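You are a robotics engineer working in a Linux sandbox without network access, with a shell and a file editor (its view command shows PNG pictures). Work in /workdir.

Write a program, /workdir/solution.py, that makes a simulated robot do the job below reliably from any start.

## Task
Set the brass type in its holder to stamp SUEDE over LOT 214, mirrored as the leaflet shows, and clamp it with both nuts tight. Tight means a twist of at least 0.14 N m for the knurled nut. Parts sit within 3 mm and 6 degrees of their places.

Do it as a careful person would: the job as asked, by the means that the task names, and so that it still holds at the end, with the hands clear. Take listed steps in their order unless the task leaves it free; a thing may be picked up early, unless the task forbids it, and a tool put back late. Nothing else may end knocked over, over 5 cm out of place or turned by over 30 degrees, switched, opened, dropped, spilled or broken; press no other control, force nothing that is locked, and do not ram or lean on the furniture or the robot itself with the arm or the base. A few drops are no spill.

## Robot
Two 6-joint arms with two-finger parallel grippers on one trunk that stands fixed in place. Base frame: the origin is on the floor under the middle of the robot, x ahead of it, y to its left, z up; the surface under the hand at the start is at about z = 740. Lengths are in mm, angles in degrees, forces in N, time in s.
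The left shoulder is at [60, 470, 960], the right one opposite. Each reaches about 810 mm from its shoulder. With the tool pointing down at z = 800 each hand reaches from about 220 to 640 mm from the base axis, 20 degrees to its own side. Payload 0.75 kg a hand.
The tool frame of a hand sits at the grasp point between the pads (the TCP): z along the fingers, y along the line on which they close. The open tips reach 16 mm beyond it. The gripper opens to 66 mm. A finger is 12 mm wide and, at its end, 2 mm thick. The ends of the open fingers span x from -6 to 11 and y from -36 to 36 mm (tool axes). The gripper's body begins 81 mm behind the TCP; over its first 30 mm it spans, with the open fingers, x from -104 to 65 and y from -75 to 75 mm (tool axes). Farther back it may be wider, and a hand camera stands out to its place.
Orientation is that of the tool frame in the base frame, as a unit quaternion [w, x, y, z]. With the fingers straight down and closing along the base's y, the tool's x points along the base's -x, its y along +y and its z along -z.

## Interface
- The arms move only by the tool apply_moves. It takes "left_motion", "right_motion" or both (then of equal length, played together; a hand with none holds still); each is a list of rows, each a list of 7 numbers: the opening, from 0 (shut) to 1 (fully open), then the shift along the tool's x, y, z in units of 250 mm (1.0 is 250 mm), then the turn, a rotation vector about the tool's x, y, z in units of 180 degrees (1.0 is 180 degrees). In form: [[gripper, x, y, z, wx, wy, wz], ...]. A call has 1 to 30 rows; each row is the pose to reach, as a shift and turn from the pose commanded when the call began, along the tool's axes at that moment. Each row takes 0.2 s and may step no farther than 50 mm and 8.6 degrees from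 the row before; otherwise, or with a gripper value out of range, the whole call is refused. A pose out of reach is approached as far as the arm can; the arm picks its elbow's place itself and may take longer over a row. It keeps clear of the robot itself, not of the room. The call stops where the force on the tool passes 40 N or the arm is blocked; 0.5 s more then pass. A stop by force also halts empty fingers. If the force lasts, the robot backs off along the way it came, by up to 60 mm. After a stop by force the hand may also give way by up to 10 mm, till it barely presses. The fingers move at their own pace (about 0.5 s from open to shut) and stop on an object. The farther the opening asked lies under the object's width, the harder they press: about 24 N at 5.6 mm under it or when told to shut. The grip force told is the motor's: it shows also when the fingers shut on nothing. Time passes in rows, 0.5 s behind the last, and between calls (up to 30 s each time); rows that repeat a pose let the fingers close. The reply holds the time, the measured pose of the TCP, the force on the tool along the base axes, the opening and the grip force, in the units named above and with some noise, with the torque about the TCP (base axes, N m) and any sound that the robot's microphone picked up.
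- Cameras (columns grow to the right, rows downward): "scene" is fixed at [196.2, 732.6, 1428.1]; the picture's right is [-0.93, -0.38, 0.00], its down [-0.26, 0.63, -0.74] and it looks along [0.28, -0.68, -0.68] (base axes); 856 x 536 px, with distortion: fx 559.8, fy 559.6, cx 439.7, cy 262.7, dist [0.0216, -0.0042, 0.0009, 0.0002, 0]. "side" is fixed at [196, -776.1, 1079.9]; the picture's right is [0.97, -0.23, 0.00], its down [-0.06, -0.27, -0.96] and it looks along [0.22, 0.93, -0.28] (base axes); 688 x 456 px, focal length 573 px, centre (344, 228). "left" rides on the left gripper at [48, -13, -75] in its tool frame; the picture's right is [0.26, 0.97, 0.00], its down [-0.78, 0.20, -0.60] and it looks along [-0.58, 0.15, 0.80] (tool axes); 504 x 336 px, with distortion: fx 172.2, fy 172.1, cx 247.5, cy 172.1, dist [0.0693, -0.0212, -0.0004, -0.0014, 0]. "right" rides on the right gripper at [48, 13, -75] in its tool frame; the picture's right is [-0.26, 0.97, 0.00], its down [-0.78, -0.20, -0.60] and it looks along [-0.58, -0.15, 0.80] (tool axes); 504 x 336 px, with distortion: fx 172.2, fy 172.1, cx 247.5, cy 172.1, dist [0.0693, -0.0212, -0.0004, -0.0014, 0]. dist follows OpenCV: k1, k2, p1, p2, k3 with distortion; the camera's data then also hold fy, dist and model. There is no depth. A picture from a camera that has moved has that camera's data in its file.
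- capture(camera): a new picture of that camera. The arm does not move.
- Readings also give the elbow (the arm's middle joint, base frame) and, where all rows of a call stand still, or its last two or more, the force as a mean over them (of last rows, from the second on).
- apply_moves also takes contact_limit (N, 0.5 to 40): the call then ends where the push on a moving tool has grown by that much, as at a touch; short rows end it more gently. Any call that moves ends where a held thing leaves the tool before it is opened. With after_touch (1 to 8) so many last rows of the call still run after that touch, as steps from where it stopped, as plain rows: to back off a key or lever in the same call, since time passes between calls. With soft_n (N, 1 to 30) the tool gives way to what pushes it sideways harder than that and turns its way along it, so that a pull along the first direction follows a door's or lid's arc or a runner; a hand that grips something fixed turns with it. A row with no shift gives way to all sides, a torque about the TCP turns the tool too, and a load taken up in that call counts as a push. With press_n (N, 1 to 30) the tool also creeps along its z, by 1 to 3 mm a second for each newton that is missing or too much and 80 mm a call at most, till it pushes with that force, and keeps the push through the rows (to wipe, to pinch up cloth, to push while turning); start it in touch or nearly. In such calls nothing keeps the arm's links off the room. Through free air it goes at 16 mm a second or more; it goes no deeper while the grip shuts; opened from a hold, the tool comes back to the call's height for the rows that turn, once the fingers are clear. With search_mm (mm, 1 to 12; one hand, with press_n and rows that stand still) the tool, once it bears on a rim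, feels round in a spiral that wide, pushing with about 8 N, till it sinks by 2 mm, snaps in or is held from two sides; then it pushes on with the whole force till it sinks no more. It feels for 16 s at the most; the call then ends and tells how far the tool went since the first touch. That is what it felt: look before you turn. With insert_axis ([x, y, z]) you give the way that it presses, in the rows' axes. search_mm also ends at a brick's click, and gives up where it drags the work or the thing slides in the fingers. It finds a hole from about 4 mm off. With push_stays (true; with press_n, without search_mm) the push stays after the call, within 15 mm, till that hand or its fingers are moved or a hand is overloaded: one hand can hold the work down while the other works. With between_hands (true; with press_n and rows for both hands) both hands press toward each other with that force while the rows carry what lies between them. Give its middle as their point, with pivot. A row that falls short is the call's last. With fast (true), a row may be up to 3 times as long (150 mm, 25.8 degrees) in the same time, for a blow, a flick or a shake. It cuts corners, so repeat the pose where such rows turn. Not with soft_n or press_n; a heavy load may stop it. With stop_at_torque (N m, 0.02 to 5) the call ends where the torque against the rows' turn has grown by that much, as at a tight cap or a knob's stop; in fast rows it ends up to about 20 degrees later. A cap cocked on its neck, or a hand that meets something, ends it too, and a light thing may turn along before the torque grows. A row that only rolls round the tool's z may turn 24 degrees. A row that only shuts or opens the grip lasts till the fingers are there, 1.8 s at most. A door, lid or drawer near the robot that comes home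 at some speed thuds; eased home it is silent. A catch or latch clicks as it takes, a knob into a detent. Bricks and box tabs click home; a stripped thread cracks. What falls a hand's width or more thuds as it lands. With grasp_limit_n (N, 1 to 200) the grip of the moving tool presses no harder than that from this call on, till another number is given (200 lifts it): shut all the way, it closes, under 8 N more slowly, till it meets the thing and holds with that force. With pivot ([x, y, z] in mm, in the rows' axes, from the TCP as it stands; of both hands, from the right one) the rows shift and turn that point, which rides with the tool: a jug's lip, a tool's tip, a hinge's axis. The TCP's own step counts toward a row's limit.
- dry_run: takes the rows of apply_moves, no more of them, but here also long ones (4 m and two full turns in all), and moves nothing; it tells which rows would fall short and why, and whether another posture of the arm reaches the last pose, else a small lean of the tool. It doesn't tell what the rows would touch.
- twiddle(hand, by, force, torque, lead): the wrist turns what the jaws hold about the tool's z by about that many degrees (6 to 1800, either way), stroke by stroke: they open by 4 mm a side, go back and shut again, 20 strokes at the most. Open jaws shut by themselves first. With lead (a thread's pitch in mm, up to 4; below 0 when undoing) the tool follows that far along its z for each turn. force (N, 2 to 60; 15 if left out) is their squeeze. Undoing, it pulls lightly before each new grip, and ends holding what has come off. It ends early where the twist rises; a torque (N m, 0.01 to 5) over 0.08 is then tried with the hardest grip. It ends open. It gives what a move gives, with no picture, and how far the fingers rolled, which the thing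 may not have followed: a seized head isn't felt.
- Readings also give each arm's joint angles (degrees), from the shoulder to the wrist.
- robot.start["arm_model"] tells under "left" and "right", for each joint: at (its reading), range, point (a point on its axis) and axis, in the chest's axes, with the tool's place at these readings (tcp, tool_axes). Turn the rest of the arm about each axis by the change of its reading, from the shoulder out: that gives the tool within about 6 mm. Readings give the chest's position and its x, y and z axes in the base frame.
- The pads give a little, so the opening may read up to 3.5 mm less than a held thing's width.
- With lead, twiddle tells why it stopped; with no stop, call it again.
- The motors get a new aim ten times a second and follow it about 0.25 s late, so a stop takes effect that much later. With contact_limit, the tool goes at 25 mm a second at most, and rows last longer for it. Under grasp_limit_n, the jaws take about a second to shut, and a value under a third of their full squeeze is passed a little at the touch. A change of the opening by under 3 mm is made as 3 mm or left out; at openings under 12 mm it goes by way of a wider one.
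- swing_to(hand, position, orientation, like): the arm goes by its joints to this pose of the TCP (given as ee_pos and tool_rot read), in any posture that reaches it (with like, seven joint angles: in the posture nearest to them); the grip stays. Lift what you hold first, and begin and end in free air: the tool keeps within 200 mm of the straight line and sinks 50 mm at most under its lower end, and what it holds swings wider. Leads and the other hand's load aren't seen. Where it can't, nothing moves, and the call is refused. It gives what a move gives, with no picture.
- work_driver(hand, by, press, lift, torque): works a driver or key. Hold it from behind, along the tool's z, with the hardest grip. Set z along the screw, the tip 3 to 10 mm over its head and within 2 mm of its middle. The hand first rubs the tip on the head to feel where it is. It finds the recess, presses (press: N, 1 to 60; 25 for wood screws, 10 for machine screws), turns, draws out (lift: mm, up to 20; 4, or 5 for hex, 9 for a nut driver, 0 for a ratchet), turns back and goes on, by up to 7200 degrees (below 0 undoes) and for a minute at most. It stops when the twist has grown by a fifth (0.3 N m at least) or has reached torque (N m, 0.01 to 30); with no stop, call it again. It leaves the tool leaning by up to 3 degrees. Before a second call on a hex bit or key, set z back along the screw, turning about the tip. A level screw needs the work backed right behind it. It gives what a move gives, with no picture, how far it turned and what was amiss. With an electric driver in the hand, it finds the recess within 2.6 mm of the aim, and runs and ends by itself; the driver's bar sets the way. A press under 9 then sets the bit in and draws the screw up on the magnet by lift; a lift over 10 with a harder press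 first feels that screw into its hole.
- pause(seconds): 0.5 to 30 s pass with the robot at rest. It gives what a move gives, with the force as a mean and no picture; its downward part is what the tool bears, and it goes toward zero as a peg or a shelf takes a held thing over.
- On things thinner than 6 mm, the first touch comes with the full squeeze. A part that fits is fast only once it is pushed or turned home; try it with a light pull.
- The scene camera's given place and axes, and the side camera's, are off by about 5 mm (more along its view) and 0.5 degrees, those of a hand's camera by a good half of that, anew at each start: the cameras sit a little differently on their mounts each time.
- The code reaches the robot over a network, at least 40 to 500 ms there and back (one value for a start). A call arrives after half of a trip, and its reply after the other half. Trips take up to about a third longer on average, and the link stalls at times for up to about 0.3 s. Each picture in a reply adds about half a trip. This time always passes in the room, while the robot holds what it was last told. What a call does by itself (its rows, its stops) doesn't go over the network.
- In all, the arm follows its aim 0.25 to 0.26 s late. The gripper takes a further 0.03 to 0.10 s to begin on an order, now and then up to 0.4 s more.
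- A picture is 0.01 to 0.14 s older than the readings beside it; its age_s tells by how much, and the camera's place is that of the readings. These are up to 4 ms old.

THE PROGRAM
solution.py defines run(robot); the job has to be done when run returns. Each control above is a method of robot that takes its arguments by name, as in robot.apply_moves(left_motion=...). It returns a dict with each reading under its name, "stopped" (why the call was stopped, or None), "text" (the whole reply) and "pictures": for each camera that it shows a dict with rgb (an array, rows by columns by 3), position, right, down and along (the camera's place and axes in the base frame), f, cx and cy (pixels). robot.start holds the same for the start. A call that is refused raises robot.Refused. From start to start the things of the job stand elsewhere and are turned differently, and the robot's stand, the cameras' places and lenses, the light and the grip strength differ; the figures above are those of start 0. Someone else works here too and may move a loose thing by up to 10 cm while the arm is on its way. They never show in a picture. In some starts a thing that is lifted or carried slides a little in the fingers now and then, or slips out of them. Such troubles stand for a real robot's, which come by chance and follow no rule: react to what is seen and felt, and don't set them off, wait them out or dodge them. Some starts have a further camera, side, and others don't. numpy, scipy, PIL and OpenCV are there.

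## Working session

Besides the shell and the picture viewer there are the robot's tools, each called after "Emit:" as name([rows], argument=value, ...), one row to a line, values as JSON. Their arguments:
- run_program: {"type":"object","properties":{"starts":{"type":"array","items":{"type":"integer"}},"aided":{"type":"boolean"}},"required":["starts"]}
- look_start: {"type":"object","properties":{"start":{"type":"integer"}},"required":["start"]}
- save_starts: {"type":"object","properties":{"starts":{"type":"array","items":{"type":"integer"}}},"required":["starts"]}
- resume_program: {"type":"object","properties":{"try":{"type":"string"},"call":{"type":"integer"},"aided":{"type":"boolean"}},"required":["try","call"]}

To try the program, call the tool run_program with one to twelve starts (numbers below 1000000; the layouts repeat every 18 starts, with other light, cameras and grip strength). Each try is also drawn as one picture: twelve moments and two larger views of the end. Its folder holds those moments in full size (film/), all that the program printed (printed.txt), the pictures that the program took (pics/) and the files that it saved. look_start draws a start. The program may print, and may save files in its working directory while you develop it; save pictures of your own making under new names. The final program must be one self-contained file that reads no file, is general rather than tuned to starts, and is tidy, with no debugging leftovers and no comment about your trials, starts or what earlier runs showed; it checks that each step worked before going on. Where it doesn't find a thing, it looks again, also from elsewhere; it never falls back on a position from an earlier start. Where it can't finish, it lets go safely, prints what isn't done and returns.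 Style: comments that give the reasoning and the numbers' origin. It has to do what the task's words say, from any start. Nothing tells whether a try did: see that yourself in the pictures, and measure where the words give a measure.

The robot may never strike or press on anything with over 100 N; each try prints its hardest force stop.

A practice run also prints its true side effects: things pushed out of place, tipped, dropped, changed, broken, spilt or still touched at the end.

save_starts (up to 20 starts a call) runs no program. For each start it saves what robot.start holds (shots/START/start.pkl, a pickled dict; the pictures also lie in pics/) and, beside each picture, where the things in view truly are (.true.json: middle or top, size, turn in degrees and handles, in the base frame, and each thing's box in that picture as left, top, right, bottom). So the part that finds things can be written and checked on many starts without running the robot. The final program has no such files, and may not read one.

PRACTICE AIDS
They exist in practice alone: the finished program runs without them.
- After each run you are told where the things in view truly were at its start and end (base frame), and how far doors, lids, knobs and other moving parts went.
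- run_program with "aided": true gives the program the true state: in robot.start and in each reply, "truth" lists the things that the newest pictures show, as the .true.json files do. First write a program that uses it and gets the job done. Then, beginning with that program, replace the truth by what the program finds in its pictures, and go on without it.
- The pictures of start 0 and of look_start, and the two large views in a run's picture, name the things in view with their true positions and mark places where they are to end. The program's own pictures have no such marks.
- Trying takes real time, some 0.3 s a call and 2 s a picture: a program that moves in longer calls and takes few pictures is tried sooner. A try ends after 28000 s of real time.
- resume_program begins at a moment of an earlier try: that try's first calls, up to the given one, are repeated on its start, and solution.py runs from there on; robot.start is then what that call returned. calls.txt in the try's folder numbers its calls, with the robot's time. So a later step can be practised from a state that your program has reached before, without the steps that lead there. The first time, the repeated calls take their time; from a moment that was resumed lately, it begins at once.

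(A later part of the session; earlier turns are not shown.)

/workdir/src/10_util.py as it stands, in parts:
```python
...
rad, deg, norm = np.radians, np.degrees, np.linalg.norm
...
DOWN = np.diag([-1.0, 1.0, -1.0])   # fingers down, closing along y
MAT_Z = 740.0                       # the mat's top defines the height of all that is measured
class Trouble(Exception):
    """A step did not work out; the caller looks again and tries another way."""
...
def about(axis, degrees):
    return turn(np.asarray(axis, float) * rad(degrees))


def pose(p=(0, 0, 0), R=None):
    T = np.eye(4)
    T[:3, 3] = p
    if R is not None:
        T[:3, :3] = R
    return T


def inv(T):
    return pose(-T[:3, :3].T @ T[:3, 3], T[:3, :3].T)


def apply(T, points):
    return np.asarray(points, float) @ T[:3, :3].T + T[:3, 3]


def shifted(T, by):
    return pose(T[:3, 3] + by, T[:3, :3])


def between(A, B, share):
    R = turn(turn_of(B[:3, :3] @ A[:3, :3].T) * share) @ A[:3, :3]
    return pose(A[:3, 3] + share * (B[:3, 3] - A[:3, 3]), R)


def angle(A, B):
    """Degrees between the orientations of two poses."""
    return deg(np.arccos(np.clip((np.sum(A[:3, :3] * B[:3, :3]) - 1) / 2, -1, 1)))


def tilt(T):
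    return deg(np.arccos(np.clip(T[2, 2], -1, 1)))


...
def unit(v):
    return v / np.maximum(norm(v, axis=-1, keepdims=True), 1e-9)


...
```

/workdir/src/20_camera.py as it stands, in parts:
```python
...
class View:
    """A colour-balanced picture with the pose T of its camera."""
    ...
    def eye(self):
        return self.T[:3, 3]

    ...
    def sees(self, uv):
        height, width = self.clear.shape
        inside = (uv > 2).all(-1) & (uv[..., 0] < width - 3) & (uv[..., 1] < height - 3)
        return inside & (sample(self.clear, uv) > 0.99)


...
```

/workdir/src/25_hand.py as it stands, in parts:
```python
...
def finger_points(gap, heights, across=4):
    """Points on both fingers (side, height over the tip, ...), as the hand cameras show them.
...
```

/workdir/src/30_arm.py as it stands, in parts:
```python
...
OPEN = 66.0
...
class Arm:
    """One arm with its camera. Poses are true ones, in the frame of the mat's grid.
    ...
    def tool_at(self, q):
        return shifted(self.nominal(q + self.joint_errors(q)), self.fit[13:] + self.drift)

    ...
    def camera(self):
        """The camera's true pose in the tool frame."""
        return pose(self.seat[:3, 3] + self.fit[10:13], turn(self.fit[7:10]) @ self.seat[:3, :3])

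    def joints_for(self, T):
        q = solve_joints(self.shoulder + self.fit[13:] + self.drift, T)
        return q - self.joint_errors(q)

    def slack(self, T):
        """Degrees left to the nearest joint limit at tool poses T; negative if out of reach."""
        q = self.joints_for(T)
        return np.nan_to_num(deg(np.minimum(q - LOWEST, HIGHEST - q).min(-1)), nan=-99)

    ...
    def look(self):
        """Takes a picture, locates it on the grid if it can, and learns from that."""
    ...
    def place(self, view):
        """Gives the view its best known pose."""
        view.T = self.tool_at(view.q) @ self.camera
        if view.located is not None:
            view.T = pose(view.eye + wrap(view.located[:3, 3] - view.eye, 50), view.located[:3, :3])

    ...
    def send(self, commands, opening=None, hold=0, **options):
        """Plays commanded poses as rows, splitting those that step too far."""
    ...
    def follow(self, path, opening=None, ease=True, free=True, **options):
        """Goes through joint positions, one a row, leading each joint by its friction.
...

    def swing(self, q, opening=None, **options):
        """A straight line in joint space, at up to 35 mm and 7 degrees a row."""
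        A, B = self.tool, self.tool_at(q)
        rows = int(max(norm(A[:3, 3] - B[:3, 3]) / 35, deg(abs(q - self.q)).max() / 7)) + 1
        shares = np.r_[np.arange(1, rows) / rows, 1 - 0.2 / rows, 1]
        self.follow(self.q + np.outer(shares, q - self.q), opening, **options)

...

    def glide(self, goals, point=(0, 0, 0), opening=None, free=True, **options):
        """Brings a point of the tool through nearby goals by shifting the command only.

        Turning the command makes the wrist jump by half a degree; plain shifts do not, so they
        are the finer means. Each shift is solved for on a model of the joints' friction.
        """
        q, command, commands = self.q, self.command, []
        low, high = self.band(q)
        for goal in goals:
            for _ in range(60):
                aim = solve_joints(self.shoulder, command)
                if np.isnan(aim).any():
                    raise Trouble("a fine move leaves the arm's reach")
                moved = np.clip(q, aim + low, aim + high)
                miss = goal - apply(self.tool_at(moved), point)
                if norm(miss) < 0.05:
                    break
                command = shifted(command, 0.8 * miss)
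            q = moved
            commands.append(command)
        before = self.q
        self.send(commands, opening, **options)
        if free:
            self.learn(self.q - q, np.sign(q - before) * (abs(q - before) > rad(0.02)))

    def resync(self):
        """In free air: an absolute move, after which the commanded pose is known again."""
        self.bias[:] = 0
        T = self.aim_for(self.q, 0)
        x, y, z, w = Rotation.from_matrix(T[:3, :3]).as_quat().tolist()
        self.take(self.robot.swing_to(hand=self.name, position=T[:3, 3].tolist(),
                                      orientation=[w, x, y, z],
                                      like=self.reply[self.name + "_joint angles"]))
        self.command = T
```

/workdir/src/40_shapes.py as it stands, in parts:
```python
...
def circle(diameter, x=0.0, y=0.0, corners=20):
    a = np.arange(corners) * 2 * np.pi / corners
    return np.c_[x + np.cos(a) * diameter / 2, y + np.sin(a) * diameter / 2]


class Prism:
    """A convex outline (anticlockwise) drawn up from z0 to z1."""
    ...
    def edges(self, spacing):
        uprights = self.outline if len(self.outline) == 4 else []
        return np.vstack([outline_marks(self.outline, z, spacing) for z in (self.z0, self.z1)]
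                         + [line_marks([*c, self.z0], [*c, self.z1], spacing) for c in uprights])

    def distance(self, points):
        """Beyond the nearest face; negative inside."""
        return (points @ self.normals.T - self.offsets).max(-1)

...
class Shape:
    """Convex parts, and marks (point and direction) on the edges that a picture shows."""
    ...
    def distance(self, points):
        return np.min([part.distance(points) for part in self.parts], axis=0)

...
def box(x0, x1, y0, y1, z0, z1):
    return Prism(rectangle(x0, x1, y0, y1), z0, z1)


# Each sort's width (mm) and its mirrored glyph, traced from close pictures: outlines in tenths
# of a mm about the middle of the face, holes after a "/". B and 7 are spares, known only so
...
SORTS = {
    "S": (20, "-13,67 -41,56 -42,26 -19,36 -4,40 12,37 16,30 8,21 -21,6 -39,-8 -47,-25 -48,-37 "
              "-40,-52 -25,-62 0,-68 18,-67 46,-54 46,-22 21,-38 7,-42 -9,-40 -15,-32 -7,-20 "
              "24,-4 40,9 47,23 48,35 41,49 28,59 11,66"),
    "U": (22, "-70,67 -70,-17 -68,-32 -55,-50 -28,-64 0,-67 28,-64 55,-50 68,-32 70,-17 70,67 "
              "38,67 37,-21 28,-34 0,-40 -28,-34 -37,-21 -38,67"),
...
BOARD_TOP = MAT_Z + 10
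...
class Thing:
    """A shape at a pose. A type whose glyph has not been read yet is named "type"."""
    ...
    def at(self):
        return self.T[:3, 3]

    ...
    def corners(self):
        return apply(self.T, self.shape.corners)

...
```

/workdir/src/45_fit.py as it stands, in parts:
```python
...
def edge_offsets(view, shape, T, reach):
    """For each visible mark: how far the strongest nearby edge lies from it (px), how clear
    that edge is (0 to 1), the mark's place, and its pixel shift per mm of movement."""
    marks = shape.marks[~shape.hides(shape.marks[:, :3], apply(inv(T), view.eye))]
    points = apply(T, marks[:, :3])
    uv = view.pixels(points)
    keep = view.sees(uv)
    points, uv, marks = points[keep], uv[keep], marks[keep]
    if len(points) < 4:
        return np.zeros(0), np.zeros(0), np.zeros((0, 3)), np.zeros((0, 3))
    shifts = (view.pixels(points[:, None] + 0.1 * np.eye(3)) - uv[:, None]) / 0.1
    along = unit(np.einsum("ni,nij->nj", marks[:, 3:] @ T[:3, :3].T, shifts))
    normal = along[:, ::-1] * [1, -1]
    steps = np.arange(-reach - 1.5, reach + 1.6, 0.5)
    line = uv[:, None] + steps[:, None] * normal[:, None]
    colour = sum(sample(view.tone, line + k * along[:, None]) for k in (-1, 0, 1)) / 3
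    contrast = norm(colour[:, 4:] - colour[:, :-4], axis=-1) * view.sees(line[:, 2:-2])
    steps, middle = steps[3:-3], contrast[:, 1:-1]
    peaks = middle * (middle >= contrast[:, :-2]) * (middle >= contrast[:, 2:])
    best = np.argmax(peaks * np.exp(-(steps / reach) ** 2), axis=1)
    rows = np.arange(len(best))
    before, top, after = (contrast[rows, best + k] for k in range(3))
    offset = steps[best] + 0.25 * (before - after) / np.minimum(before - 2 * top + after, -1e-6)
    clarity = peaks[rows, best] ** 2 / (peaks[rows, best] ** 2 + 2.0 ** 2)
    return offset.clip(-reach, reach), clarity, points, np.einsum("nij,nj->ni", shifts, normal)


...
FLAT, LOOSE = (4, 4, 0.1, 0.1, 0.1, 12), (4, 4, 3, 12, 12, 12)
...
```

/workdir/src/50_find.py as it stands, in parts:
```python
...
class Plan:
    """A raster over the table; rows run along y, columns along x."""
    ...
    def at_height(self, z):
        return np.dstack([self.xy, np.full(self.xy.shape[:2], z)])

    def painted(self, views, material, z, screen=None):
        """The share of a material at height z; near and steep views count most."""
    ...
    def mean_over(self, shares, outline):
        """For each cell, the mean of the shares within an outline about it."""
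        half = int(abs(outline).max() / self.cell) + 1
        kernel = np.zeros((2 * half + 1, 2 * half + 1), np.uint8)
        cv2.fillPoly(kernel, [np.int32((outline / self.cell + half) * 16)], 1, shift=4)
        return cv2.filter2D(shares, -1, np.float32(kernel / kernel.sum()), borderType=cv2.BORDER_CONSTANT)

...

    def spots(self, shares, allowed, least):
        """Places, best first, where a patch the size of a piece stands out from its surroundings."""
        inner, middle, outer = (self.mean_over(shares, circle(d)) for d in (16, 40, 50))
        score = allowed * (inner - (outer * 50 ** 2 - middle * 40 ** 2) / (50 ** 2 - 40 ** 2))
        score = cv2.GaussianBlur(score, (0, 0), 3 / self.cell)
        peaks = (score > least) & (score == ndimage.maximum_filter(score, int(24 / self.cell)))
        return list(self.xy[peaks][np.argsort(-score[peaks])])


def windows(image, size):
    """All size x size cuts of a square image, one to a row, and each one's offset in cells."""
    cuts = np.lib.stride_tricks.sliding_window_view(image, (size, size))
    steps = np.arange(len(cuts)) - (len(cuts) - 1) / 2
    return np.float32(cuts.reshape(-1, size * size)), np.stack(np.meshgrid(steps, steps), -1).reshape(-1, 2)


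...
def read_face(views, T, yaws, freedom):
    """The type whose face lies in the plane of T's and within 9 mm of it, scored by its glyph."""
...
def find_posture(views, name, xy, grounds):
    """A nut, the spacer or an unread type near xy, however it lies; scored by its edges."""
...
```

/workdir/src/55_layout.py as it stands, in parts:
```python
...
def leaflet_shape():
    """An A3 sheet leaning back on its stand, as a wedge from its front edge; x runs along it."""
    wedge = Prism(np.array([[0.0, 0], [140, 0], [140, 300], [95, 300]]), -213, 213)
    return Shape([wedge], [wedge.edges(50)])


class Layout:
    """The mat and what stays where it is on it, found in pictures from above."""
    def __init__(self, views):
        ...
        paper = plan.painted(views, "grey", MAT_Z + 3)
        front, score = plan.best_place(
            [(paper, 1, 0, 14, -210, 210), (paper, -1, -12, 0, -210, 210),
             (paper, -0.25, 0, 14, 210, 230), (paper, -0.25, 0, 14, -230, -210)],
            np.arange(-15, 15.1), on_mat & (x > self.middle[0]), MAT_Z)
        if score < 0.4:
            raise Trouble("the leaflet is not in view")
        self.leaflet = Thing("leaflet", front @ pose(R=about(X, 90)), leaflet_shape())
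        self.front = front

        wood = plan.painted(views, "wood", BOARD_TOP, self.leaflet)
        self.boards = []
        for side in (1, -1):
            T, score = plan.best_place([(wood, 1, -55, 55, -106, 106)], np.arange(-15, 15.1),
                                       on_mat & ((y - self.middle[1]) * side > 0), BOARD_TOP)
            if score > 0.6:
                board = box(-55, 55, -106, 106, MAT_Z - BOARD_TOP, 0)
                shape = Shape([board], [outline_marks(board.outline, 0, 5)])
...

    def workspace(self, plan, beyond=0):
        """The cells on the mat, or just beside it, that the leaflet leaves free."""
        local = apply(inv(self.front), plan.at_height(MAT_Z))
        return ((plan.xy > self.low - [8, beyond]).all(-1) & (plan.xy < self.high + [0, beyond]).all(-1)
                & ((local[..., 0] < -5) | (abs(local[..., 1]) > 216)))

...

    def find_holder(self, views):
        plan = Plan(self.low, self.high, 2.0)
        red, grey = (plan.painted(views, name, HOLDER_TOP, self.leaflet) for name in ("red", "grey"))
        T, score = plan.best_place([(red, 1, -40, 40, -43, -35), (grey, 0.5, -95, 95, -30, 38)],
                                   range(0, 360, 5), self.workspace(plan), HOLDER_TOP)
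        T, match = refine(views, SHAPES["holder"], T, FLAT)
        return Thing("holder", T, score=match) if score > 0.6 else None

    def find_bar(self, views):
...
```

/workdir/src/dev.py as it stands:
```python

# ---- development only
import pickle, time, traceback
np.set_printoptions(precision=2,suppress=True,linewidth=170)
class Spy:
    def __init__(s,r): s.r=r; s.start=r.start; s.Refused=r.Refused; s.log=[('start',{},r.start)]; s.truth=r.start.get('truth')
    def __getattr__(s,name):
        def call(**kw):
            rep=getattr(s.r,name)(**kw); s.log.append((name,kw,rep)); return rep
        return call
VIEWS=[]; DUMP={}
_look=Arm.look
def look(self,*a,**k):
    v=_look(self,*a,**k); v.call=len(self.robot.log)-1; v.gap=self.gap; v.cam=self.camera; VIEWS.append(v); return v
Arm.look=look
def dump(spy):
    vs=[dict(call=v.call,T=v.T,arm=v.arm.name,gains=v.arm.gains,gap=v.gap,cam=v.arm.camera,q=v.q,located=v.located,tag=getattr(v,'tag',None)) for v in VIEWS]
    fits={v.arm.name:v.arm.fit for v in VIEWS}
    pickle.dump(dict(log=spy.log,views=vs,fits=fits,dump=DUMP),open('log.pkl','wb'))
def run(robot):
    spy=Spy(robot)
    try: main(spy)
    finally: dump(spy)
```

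View /workdir/v/a.png

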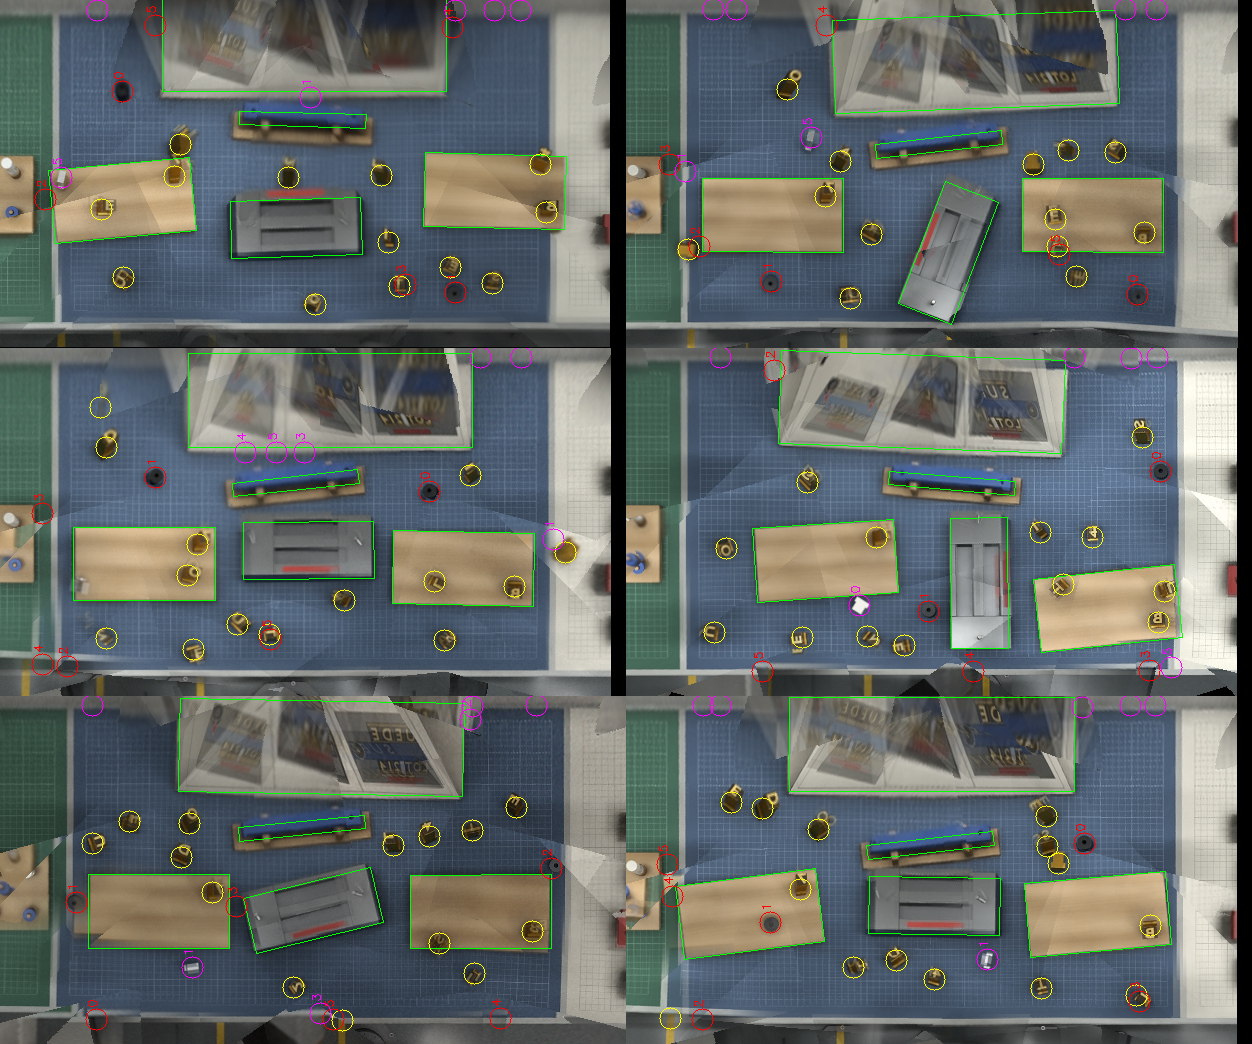

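```bash
cd /workdir
python3 - <<'E'
s=open('/workdir/src/55_layout.py').read()
s=s.replace('''    """An A3 sheet leaning back on its stand, as a wedge from its front edge; x runs along it."""
    wedge = Prism(np.array([[0.0, 0], [140, 0], [140, 300], [95, 300]]), -213, 213)''','''    """An A3 sheet that leans back by 16 degrees, as a wedge: x back, y up, z along its edge."""
    wedge = Prism(np.array([[-4.0, 0], [140, 0], [140, 300], [78, 300]]), -213, 213)''')
a=s.index('    def workspace'); b=s.index('    def find_holder')
s=s[:a]+'''        # The wall, and the neighbours' places: low things in front, their leaflets behind.
        (x0, y0), (x1, y1) = self.low, self.high
        blocks = [box(x1, x1 + 300, y0 - 600, y1 + 600, 0, 2000)]
        for start, end in ((y0 - 600, y0 - 75), (y1 + 55, y1 + 600)):
            blocks += [box(x0, x1, start, end, 0, MAT_Z + 60), box(x0 + 300, x1, start, end, 0, MAT_Z + 320)]
        self.fixtures = [self.leaflet, *self.boards,
                         *(Thing("room", np.eye(4), Shape([b], [b.edges(999)])) for b in blocks)]

    def workspace(self, plan, beyond=0):
        """The cells on the mat, or just beside it, that the leaflet leaves free."""
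        local = apply(inv(self.front), plan.at_height(MAT_Z))
        return ((plan.xy > self.low + [6, -beyond]).all(-1) & (plan.xy < self.high - [30, -beyond]).all(-1)
                & ((local[..., 0] < -12) | (abs(local[..., 1]) > 220)))

    def inside_board(self, xy):
        """How far points lie within a board's outline; negative outside."""
        return np.max([-board.beside(xy) for board in self.boards] + [np.full(np.shape(xy)[:-1], -99)], axis=0)

    def grounds(self, xy):
        """The heights on which something at about xy may rest."""
        depth = self.inside_board(xy)
        return [MAT_Z] * int(depth < 12) + [BOARD_TOP] * int(depth > -12)

'''+s[b:]
s=s.replace("        self.front = front\n","        self.front = front\n")
s=s.replace("shape))\n\n        # The wall","shape))\n\n        # The wall")
open('/workdir/src/55_layout.py','w').write(s)
s=open('/workdir/src/40_shapes.py').read()
s+='''
    def beside(self, xy):
        """How far points lie outside its outline from above; negative inside."""
        outline = Prism(cv2.convexHull(np.float32(self.corners[:, :2]))[:, 0].astype(float), 0, 1)
        return (xy @ outline.normals[:-2, :2].T - outline.offsets[:-2]).max(-1)
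'''
open('/workdir/src/40_shapes.py','w').write(s)
s=open('/workdir/src/25_hand.py').read()
s+='''

def box_points(x0, x1, y0, y1, z0, z1, spacing=14):
    """Points on a box's lower face and up its sides."""
    x, y, z = (np.linspace(a, b, int((b - a) / spacing) + 2) for a, b in ((x0, x1), (y0, y1), (z0, z1)))
    return np.array([p for p in itertools.product(x, y, z)
                     if (p[2] == z1) + (p[0] in (x0, x1)) + (p[1] in (y0, y1)) + (p[2] == z1) > 1])


# Rail, motor, camera and wrist, as the other hand's camera shows them.
PALM = np.vstack([box_points(-40, 28, -80, 80, -112, -67), box_points(-106, -38, -28, 28, -135, -81),
                  box_points(26, 65, -28, 28, -95, -60), box_points(-40, 40, -40, 40, -230, -112, 40)])


def hand_points(gap):
    """Points on the hand, and how much more room than the fingertips each should be given."""
    fingers = finger_points(gap, [0, 2, 4, 6, 8, 10, 12, 15, 18, 22, 27, 33, 40, 48, 58, 70]).reshape(-1, 3)
    points = np.vstack([fingers, PALM])
    return points, np.clip((-10 - points[:, 2]) / 10, 0, 6)
'''
open('/workdir/src/25_hand.py','w').write(s)
s=open('/workdir/src/30_arm.py').read()
a=s.index('    def glide'); b=s.index('    def resync')
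s=s[:a]+s[b:]
a=s.index('    def swing('); b=s.index('    def resync')
s=s[:a]+'''    def swing_path(self, start, end):
        """A straight line in joint space, at up to 35 mm and 7 degrees a row."""
        way = norm((self.tool_at(start) - self.tool_at(end))[:3, 3])
        rows = int(max(way / 35, deg(abs(end - start)).max() / 7)) + 1
        return start + np.outer(np.r_[np.arange(1, rows) / rows, 1 - 0.2 / rows, 1], end - start)

    def line_path(self, start, end, step):
        """A straight line between tool poses, at `step` mm a row; NaN where out of reach."""
        rows = int(max(norm((end - start)[:3, 3]) / step, angle(start, end) / 5)) + 1
        return self.joints_for(np.array([between(start, end, (k + 1) / rows) for k in range(rows)]))

    def swing(self, q, opening=None, **options):
        self.follow(self.swing_path(self.q, q), opening, **options)

    def line(self, T, opening=None, step=12.0, **options):
        path = self.line_path(self.tool, T, step)
        if np.isnan(path).any():
            raise Trouble("a straight move leaves the arm's reach")
        self.follow(path, opening, **options)

    def settle(self, T, within=0.6, axes=(0, 1, 2)):
        """Repeats a short move until the readings agree with it."""
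        for _ in range(3):
            if norm((self.tool - T)[list(axes), 3]) < within and angle(self.tool, T) < 0.6:
                return
            self.line(T)

    def grip(self, opening):
        self.send([], opening, hold=4)

'''+s[b:]
open('/workdir/src/30_arm.py','w').write(s)
E
cat > src/60_bench.py <<'E'


# ---------------------------------------------------------------- moving about and looking

TRAVEL_Z = MAT_Z + 48       # 6 mm over the tallest loose thing: type set in the holder
KIND = {**{name: "type" for name in SORTS}, "type": "type", "spacer": "spacer", "nut": "nut"}
STOCK = {"type": 13, "nut": 2, "spacer": 1}     # 11 sorts for the job and 2 spares


class Bench:
    """Both arms and what is known of the things on the table."""

    def __init__(self, robot):
        self.robot = robot
        self.arms = [Arm(robot, "left"), Arm(robot, "right")]
        self.layout = self.holder = self.bar = self.rest = None
        self.loose = []         # types, spacer and nuts that lie about
        self.fitted = []        # what is in or on the holder
        self.active = None      # the one arm that is not parked
        self.held = None        # what it holds, posed in its tool frame
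        self.random = np.random.default_rng(0)

    # ---- keeping clear

    def obstacles(self, skip=()):
        things = [*self.layout.fixtures, self.holder, self.bar, self.rest, *self.loose, *self.fitted]
        return [thing for thing in things if thing and thing not in skip]

    def room(self, poses, gap, skip=(), load=None, floor=MAT_Z):
        """The least clearance (mm, up to 20) of the hand and its load at each of the tool poses."""
        local, extra = hand_points(gap)
        if load is not None:
            local, extra = np.vstack([local, load]), np.r_[extra, np.zeros(len(load))]
        poses = np.reshape(poses, (-1, 4, 4))
        points = local @ poses[:, :3, :3].transpose(0, 2, 1) + poses[:, None, :3, 3]
        least = (points[..., 2] - extra).min(1) - floor
        low, high = points.min((0, 1)), points.max((0, 1))
        for thing in self.obstacles(skip):
            a, b = thing.corners.min(0) - 26, thing.corners.max(0) + 26
            if (a < high).all() and (b > low).all():
                rows, columns = np.nonzero(((points > a) & (points < b)).all(-1))
                np.minimum.at(least, rows, thing.distance(points[rows, columns]) - extra[columns])
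        return np.minimum(least, 20)

    def load_points(self):
        return self.held and apply(self.held.T, self.held.shape.marks[::3, :3])

    def hover(self, T, load=None, gap=OPEN):
        """The pose straight over T from which the hand may travel."""
        points = hand_points(gap)[0] if load is None else np.vstack([hand_points(gap)[0], load])
        return shifted(T, Z * max(TRAVEL_Z + 4 - apply(T, points)[:, 2].min(), 0))

    def use(self, arm):
        if self.active not in (None, arm):
            self.park(self.active)
        self.active = arm

    def park(self, arm):
        """Out to its own side, clear of the other arm and of the job."""
        goal = pose([250, arm.side * 410, 930], DOWN)
        if self.layout:
            self.travel(arm, goal, OPEN, ease=False)
        else:
            arm.swing(arm.joints_for(goal), OPEN, ease=False)
        self.active = None

    def travel(self, arm, goal, opening=None, ease=True):
        """Goes to a pose in free air by the lowest clear way, so that a slipping load falls little."""
        self.use(arm)
        load, gap = self.load_points(), max(arm.gap, opening or 0)
        start = arm.tool
        ends = self.room([start, goal], gap, load=load, floor=TRAVEL_Z - 6)
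        for back, lift in itertools.product((0, 60, 140), (0, 15, 35, 70, 120)):
            A, B = (shifted(T, lift * Z + back * unit(np.array([250, arm.shoulder[1] / 2, T[2, 3]]) - T[:3, 3]))
                    for T in (start, goal))
            if min(arm.slack(A) - min(arm.slack(start), 0), arm.slack(B)) < -2:
                continue
            legs = [arm.swing_path(arm.joints_for(A), arm.joints_for(B))]
            if lift or back:
                legs = [arm.line_path(start, A, 30), *legs, arm.line_path(B, goal, 25)]
            path = np.vstack(legs)
            if np.isnan(path).any():
                continue
            clear = self.room([arm.tool_at(q) for q in path], gap, load=load, floor=TRAVEL_Z - 6)
            if clear.min() > min(6, ends.min() - 1):
                return arm.follow(path, opening, ease)
        raise Trouble("no clear way for the arm")

    # ---- pictures

    def look_at(self, target, distance=110, earlier=()):
        """A picture of a point from about that far, from another side than the earlier views."""
        count, options = 1500, []
        for arm in self.arms:
            uniform = self.random.uniform
            R = Rotation.from_euler("zyz", np.c_[uniform(-180, 180, count), uniform(0, 42, count),
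                                                 uniform(-180, 180, count)], True).as_matrix() @ DOWN
            # The fingers hide the picture's lower half.
            ray = np.c_[uniform(-0.5, 0.5, count), uniform(-0.62, -0.3, count), np.ones(count)]
            ray = np.einsum("nij,nj->ni", R @ arm.camera[:3, :3], unit(ray))
            far = distance * uniform(1, 2, count)
            poses = np.tile(np.eye(4), (count, 1, 1))
            poses[:, :3, :3], poses[:, :3, 3] = R, target - ray * far[:, None] - R @ arm.camera[:3, 3]
            cost = (1.5 * far / distance + 6 * (ray[:, 2] + 0.85) ** 2 + 0.5 * (arm is not self.active)
                    + 0.3 * abs(arm.joints_for(poses) - arm.q).max(1))
            for view in earlier:
                cost += 2 * np.exp(-np.sum((ray - unit(target - view.eye)) ** 2, 1) / 0.3)
            usable = (arm.slack(poses) > 3) & (poses[:, 2, 3] > TRAVEL_Z + 18) & (ray[:, 2] < -0.55)
            options += [(cost[k], arm, poses[k]) for k in np.flatnonzero(usable)]
        for _, arm, T in sorted(options, key=lambda option: option[0])[:300]:
            if self.room(T, OPEN, floor=TRAVEL_Z - 6) > 8:
                self.travel(arm, T, OPEN)
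                return arm.look()
        raise Trouble("no place to look from")

    def look_round(self, target, distance, count, views=()):
        views = list(views)
        for _ in range(count):
            views.append(self.look_at(target, distance, views))
        return views

    def mat_middle(self):
        """Roughly where the mat lies sideways, from the first pictures."""
        ys = []
        for arm in self.arms:
            view = View(self.robot.start["pictures"][arm.name], arm.gains)
            pixels = np.argwhere(view.classes["mat"])[::20, ::-1]
            if len(pixels):
                rays = unit(view.rays(pixels)) @ view.T[:3, :3].T
                rays = rays[rays[:, 2] < -0.4]
                ys.extend(view.eye[1] + rays[:, 1] * (MAT_Z - view.eye[2]) / rays[:, 2])
        return np.percentile(ys, [1, 99]).mean() if ys else 0.0

    def sweep(self, arm, middle):
        """Pictures of an arm's half of the mat; the turns of the wrist also calibrate the arm."""
        self.use(arm)
        views = []
        for x, out, z, spin, lean in ((340, 330, 890, 0, 0), (390, 300, 880, 25, 25), (420, 250, 870, 100, 0),
                                      (350, 190, 880, -20, 0), (400, 150, 890, -35, 25), (330, 40, 880, 20, 0),
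                                      (400, 30, 900, 0, 25), (410, 140, 870, -90, 10), (420, 320, 870, -140, 0)):
            T = pose([x, middle + arm.side * out, z], about(Z, spin * arm.side) @ about(Y, -lean) @ DOWN)
            for _ in range(14):
                if arm.slack(T) > 1:
                    arm.swing(arm.joints_for(T), OPEN, ease=False)
                    views.append(arm.look())
                    break
                T = shifted(T, 15 * unit((arm.shoulder - T[:3, 3]) * [1, 1, 0]))
        if len(arm.sightings) < 4:
            raise Trouble(f"the {arm.name} camera cannot make out the mat's grid")
        for view in views:
            arm.place(view)
        return views

    def survey(self):
        """Calibrates the arms, maps the table and takes stock."""
        left, right = self.arms
        middle = self.mat_middle()
        for arm in self.arms:
            arm.resync()
        self.park(right)
        first = self.sweep(left, middle)
        right.fit[13:15] = left.fit[13:15]
        second = self.sweep(right, middle)
        self.agree(first, second)
        views = first + second
        self.layout = Layout(views)
        self.find_fixed(views)
        for y in (self.layout.low[1] + 90, self.layout.high[1] - 90):       # beside the leaflet
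            views.append(self.look_at(np.array([self.layout.high[0] - 130, y, MAT_Z]), 190))
        self.take_stock(views)

    def agree(self, first, second):
        """The grid repeats every 50 mm: shifts the right arm's frame to where both see the same."""
        eyes = np.array([view.eye[:2] for view in first + second]).mean(0)
        plan = Plan(eyes - [100, 250], eyes + [300, 250], 5.0)
        a, b = ([plan.painted(views, name, MAT_Z + 10) for name in ("wood", "red", "gold", "blue")]
                for views in (first, second))
        steps = max(itertools.product((-1, 0, 1), repeat=2),
                    key=lambda s: np.sum(a * np.roll(b, (10 * s[1], 10 * s[0]), (1, 2))))
        self.arms[1].fit[13:15] += 50 * np.array(steps)
        for view in second:
            self.arms[1].place(view)

    def find_fixed(self, views):
        self.holder = self.layout.find_holder(views)
        self.bar = self.layout.find_bar(views)
        if not self.holder or not self.bar:
            raise Trouble("the holder or the bar is not in view")
        rest = box(-104, 104, -20, 20, -18.5, -14), box(-60, 60, -20, 20, -18.5, -2.5)
        self.rest = Thing("rest", self.bar.T, Shape(rest, [rest[0].edges(50)]))

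    # ---- taking stock

    def recognise(self, views, kind, xy):
        """What the views show of that kind near xy, or None."""
        grounds = self.layout.grounds(xy)
        if kind == "type":
            thing = max((read_face(views, pose([*xy, ground + 13]), range(0, 360, 10), FLAT)
                         for ground in grounds), key=lambda thing: thing.score)
            if thing.score > 0.9:
                return thing
        if min(norm(view.eye - [*xy, MAT_Z]) for view in views) > 240:
            return None
        thing = find_posture(views, kind, xy, grounds)
        if kind == "type":
            read = read_face(views, thing.T, (0, 180), (2, 2, 2, 5, 5, 5))
            if read.score > 0.85:
                return read
        return thing if thing.score > 0.27 else None

    def inspect(self, kind, xy):
        """Looks closely, from further sides as long as there is doubt."""
        views = []
        for count in (2, 1, 1):
            views = self.look_round(np.array([*xy, MAT_Z + 14]), 110, count, views)
            thing = self.recognise(views, kind, xy)
            if thing and (thing.score > 0.9 or (len(views) > 2 and thing.score > 0.4)):
                break
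        return thing

    def note(self, thing):
        """Adds a thing to the stock, in place of what was thought to be there."""
        self.loose = [other for other in self.loose if norm(other.at - thing.at) > 11] + [thing]

    def take_stock(self, views):
        plan = Plan(self.layout.low - [30, 80], self.layout.high + [0, 80], 2.0)
        free = self.layout.workspace(plan, 45)
        for thing in (self.holder, self.bar):
            free &= thing.beside(plan.xy) > 5
        self.loose = []
        for kind, material, heights, least in (("type", "gold", (12,), 0.1), ("nut", "black", (5, 15), 0.15),
                                               ("spacer", "grey", (9, 20, 30), 0.06)):
            shares = [plan.painted(views, material, MAT_Z + z, self.layout.leaflet) for z in heights]
            spots = plan.spots(shares, free, least)[:STOCK[kind] + 6]
            doubtful = []
            for xy in spots:
                near = sorted(views, key=lambda view: norm(view.eye - [*xy, MAT_Z]))
                near = [view for view in near if view.sees(view.pixels([[*xy, MAT_Z + 20]]))[0]][:4]
                thing = kind == "type" and near and self.recognise(near, kind, xy)
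                if thing and thing.score > 0.9 and tilt(thing.T) < 5:
                    self.note(thing)
                else:
                    doubtful.append(xy)
            for xy in doubtful:
                if sum(KIND[thing.name] == kind for thing in self.loose) >= STOCK[kind]:
                    break
                if all(norm(other.at[:2] - xy) > 14 for other in self.loose):
                    thing = self.inspect(kind, xy)
                    if thing:
                        self.note(thing)
E
python3 - <<'E'
s=open('/workdir/src/50_find.py').read()
a=s.index('    def spots'); b=s.index('def windows')
s=s[:a]+'''    def spots(self, layers, allowed, least):
        """Places, best first, where a patch the size of a piece stands out in one of the layers."""
        score = 0
        for shares in layers:
            inner, middle, outer = (self.mean_over(shares, circle(d)) for d in (16, 40, 50))
            score = np.maximum(score, inner - (outer * 50 ** 2 - middle * 40 ** 2) / (50 ** 2 - 40 ** 2))
        score = cv2.GaussianBlur(score, (0, 0), 3 / self.cell)
        peaks = allowed & (score > least) & (score == ndimage.maximum_filter(score, int(24 / self.cell)))
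        return list(self.xy[peaks][np.argsort(-score[peaks])])


'''+s[b:]
open('/workdir/src/50_find.py','w').write(s)
E
sed -n 1,60p src/55_layout.py | tail -22
```

```text
        wood = plan.painted(views, "wood", BOARD_TOP, self.leaflet)
        self.boards = []
        for side in (1, -1):
            T, score = plan.best_place([(wood, 1, -55, 55, -106, 106)], np.arange(-15, 15.1),
                                       on_mat & ((y - self.middle[1]) * side > 0), BOARD_TOP)
            if score > 0.6:
                board = box(-55, 55, -106, 106, MAT_Z - BOARD_TOP, 0)
                shape = Shape([board], [outline_marks(board.outline, 0, 5)])
                self.boards.append(Thing("board", refine(views, shape, T, FLAT)[0], shape))

        # The wall, and the neighbours' places: low things in front, their leaflets behind.
        (x0, y0), (x1, y1) = self.low, self.high
        blocks = [box(x1, x1 + 300, y0 - 600, y1 + 600, 0, 2000)]
        for start, end in ((y0 - 600, y0 - 75), (y1 + 55, y1 + 600)):
            blocks += [box(x0, x1, start, end, 0, MAT_Z + 60), box(x0 + 300, x1, start, end, 0, MAT_Z + 320)]
        self.fixtures = [self.leaflet, *self.boards,
                         *(Thing("room", np.eye(4), Shape([b], [b.edges(999)])) for b in blocks)]

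    def workspace(self, plan, beyond=0):
        """The cells on the mat, or just beside it, that the leaflet leaves free."""
        local = apply(inv(self.front), plan.at_height(MAT_Z))
```

```bash
cd /workdir && wc -l src/*.py *.py && cat build.sh
```

```text
    82 src/10_util.py
   188 src/20_camera.py
    48 src/25_hand.py
   271 src/30_arm.py
   165 src/40_shapes.py
    56 src/45_fit.py
   185 src/50_find.py
    88 src/55_layout.py
   250 src/60_bench.py
    23 src/dev.py
    37 exp1.py
    29 exp2.py
    35 exp3.py
    43 exp4.py
    26 explib.py
    56 lib.py
    24 m1.py
    32 m10.py
     7 m11.py
     6 m12.py
    14 m13.py
    26 m14.py
    20 m15.py
    18 m2.py
    10 m3.py
    11 m4.py
    17 m5.py
    10 m6.py
    17 m7.py
    10 m8.py
    14 m9.py
    14 mont.py
    17 plot.py
   858 solution.py
    12 survey.py
  2719 total
#!/bin/bash
# build.sh [exp.py ...]: development build; build.sh final: the plain program
cd /workdir
if [ "$1" = final ]; then cat src/[0-9]*.py > solution.py; else cat src/[0-9]*.py src/dev.py "$@" > solution.py; fi
python3 -m py_compile solution.py
```

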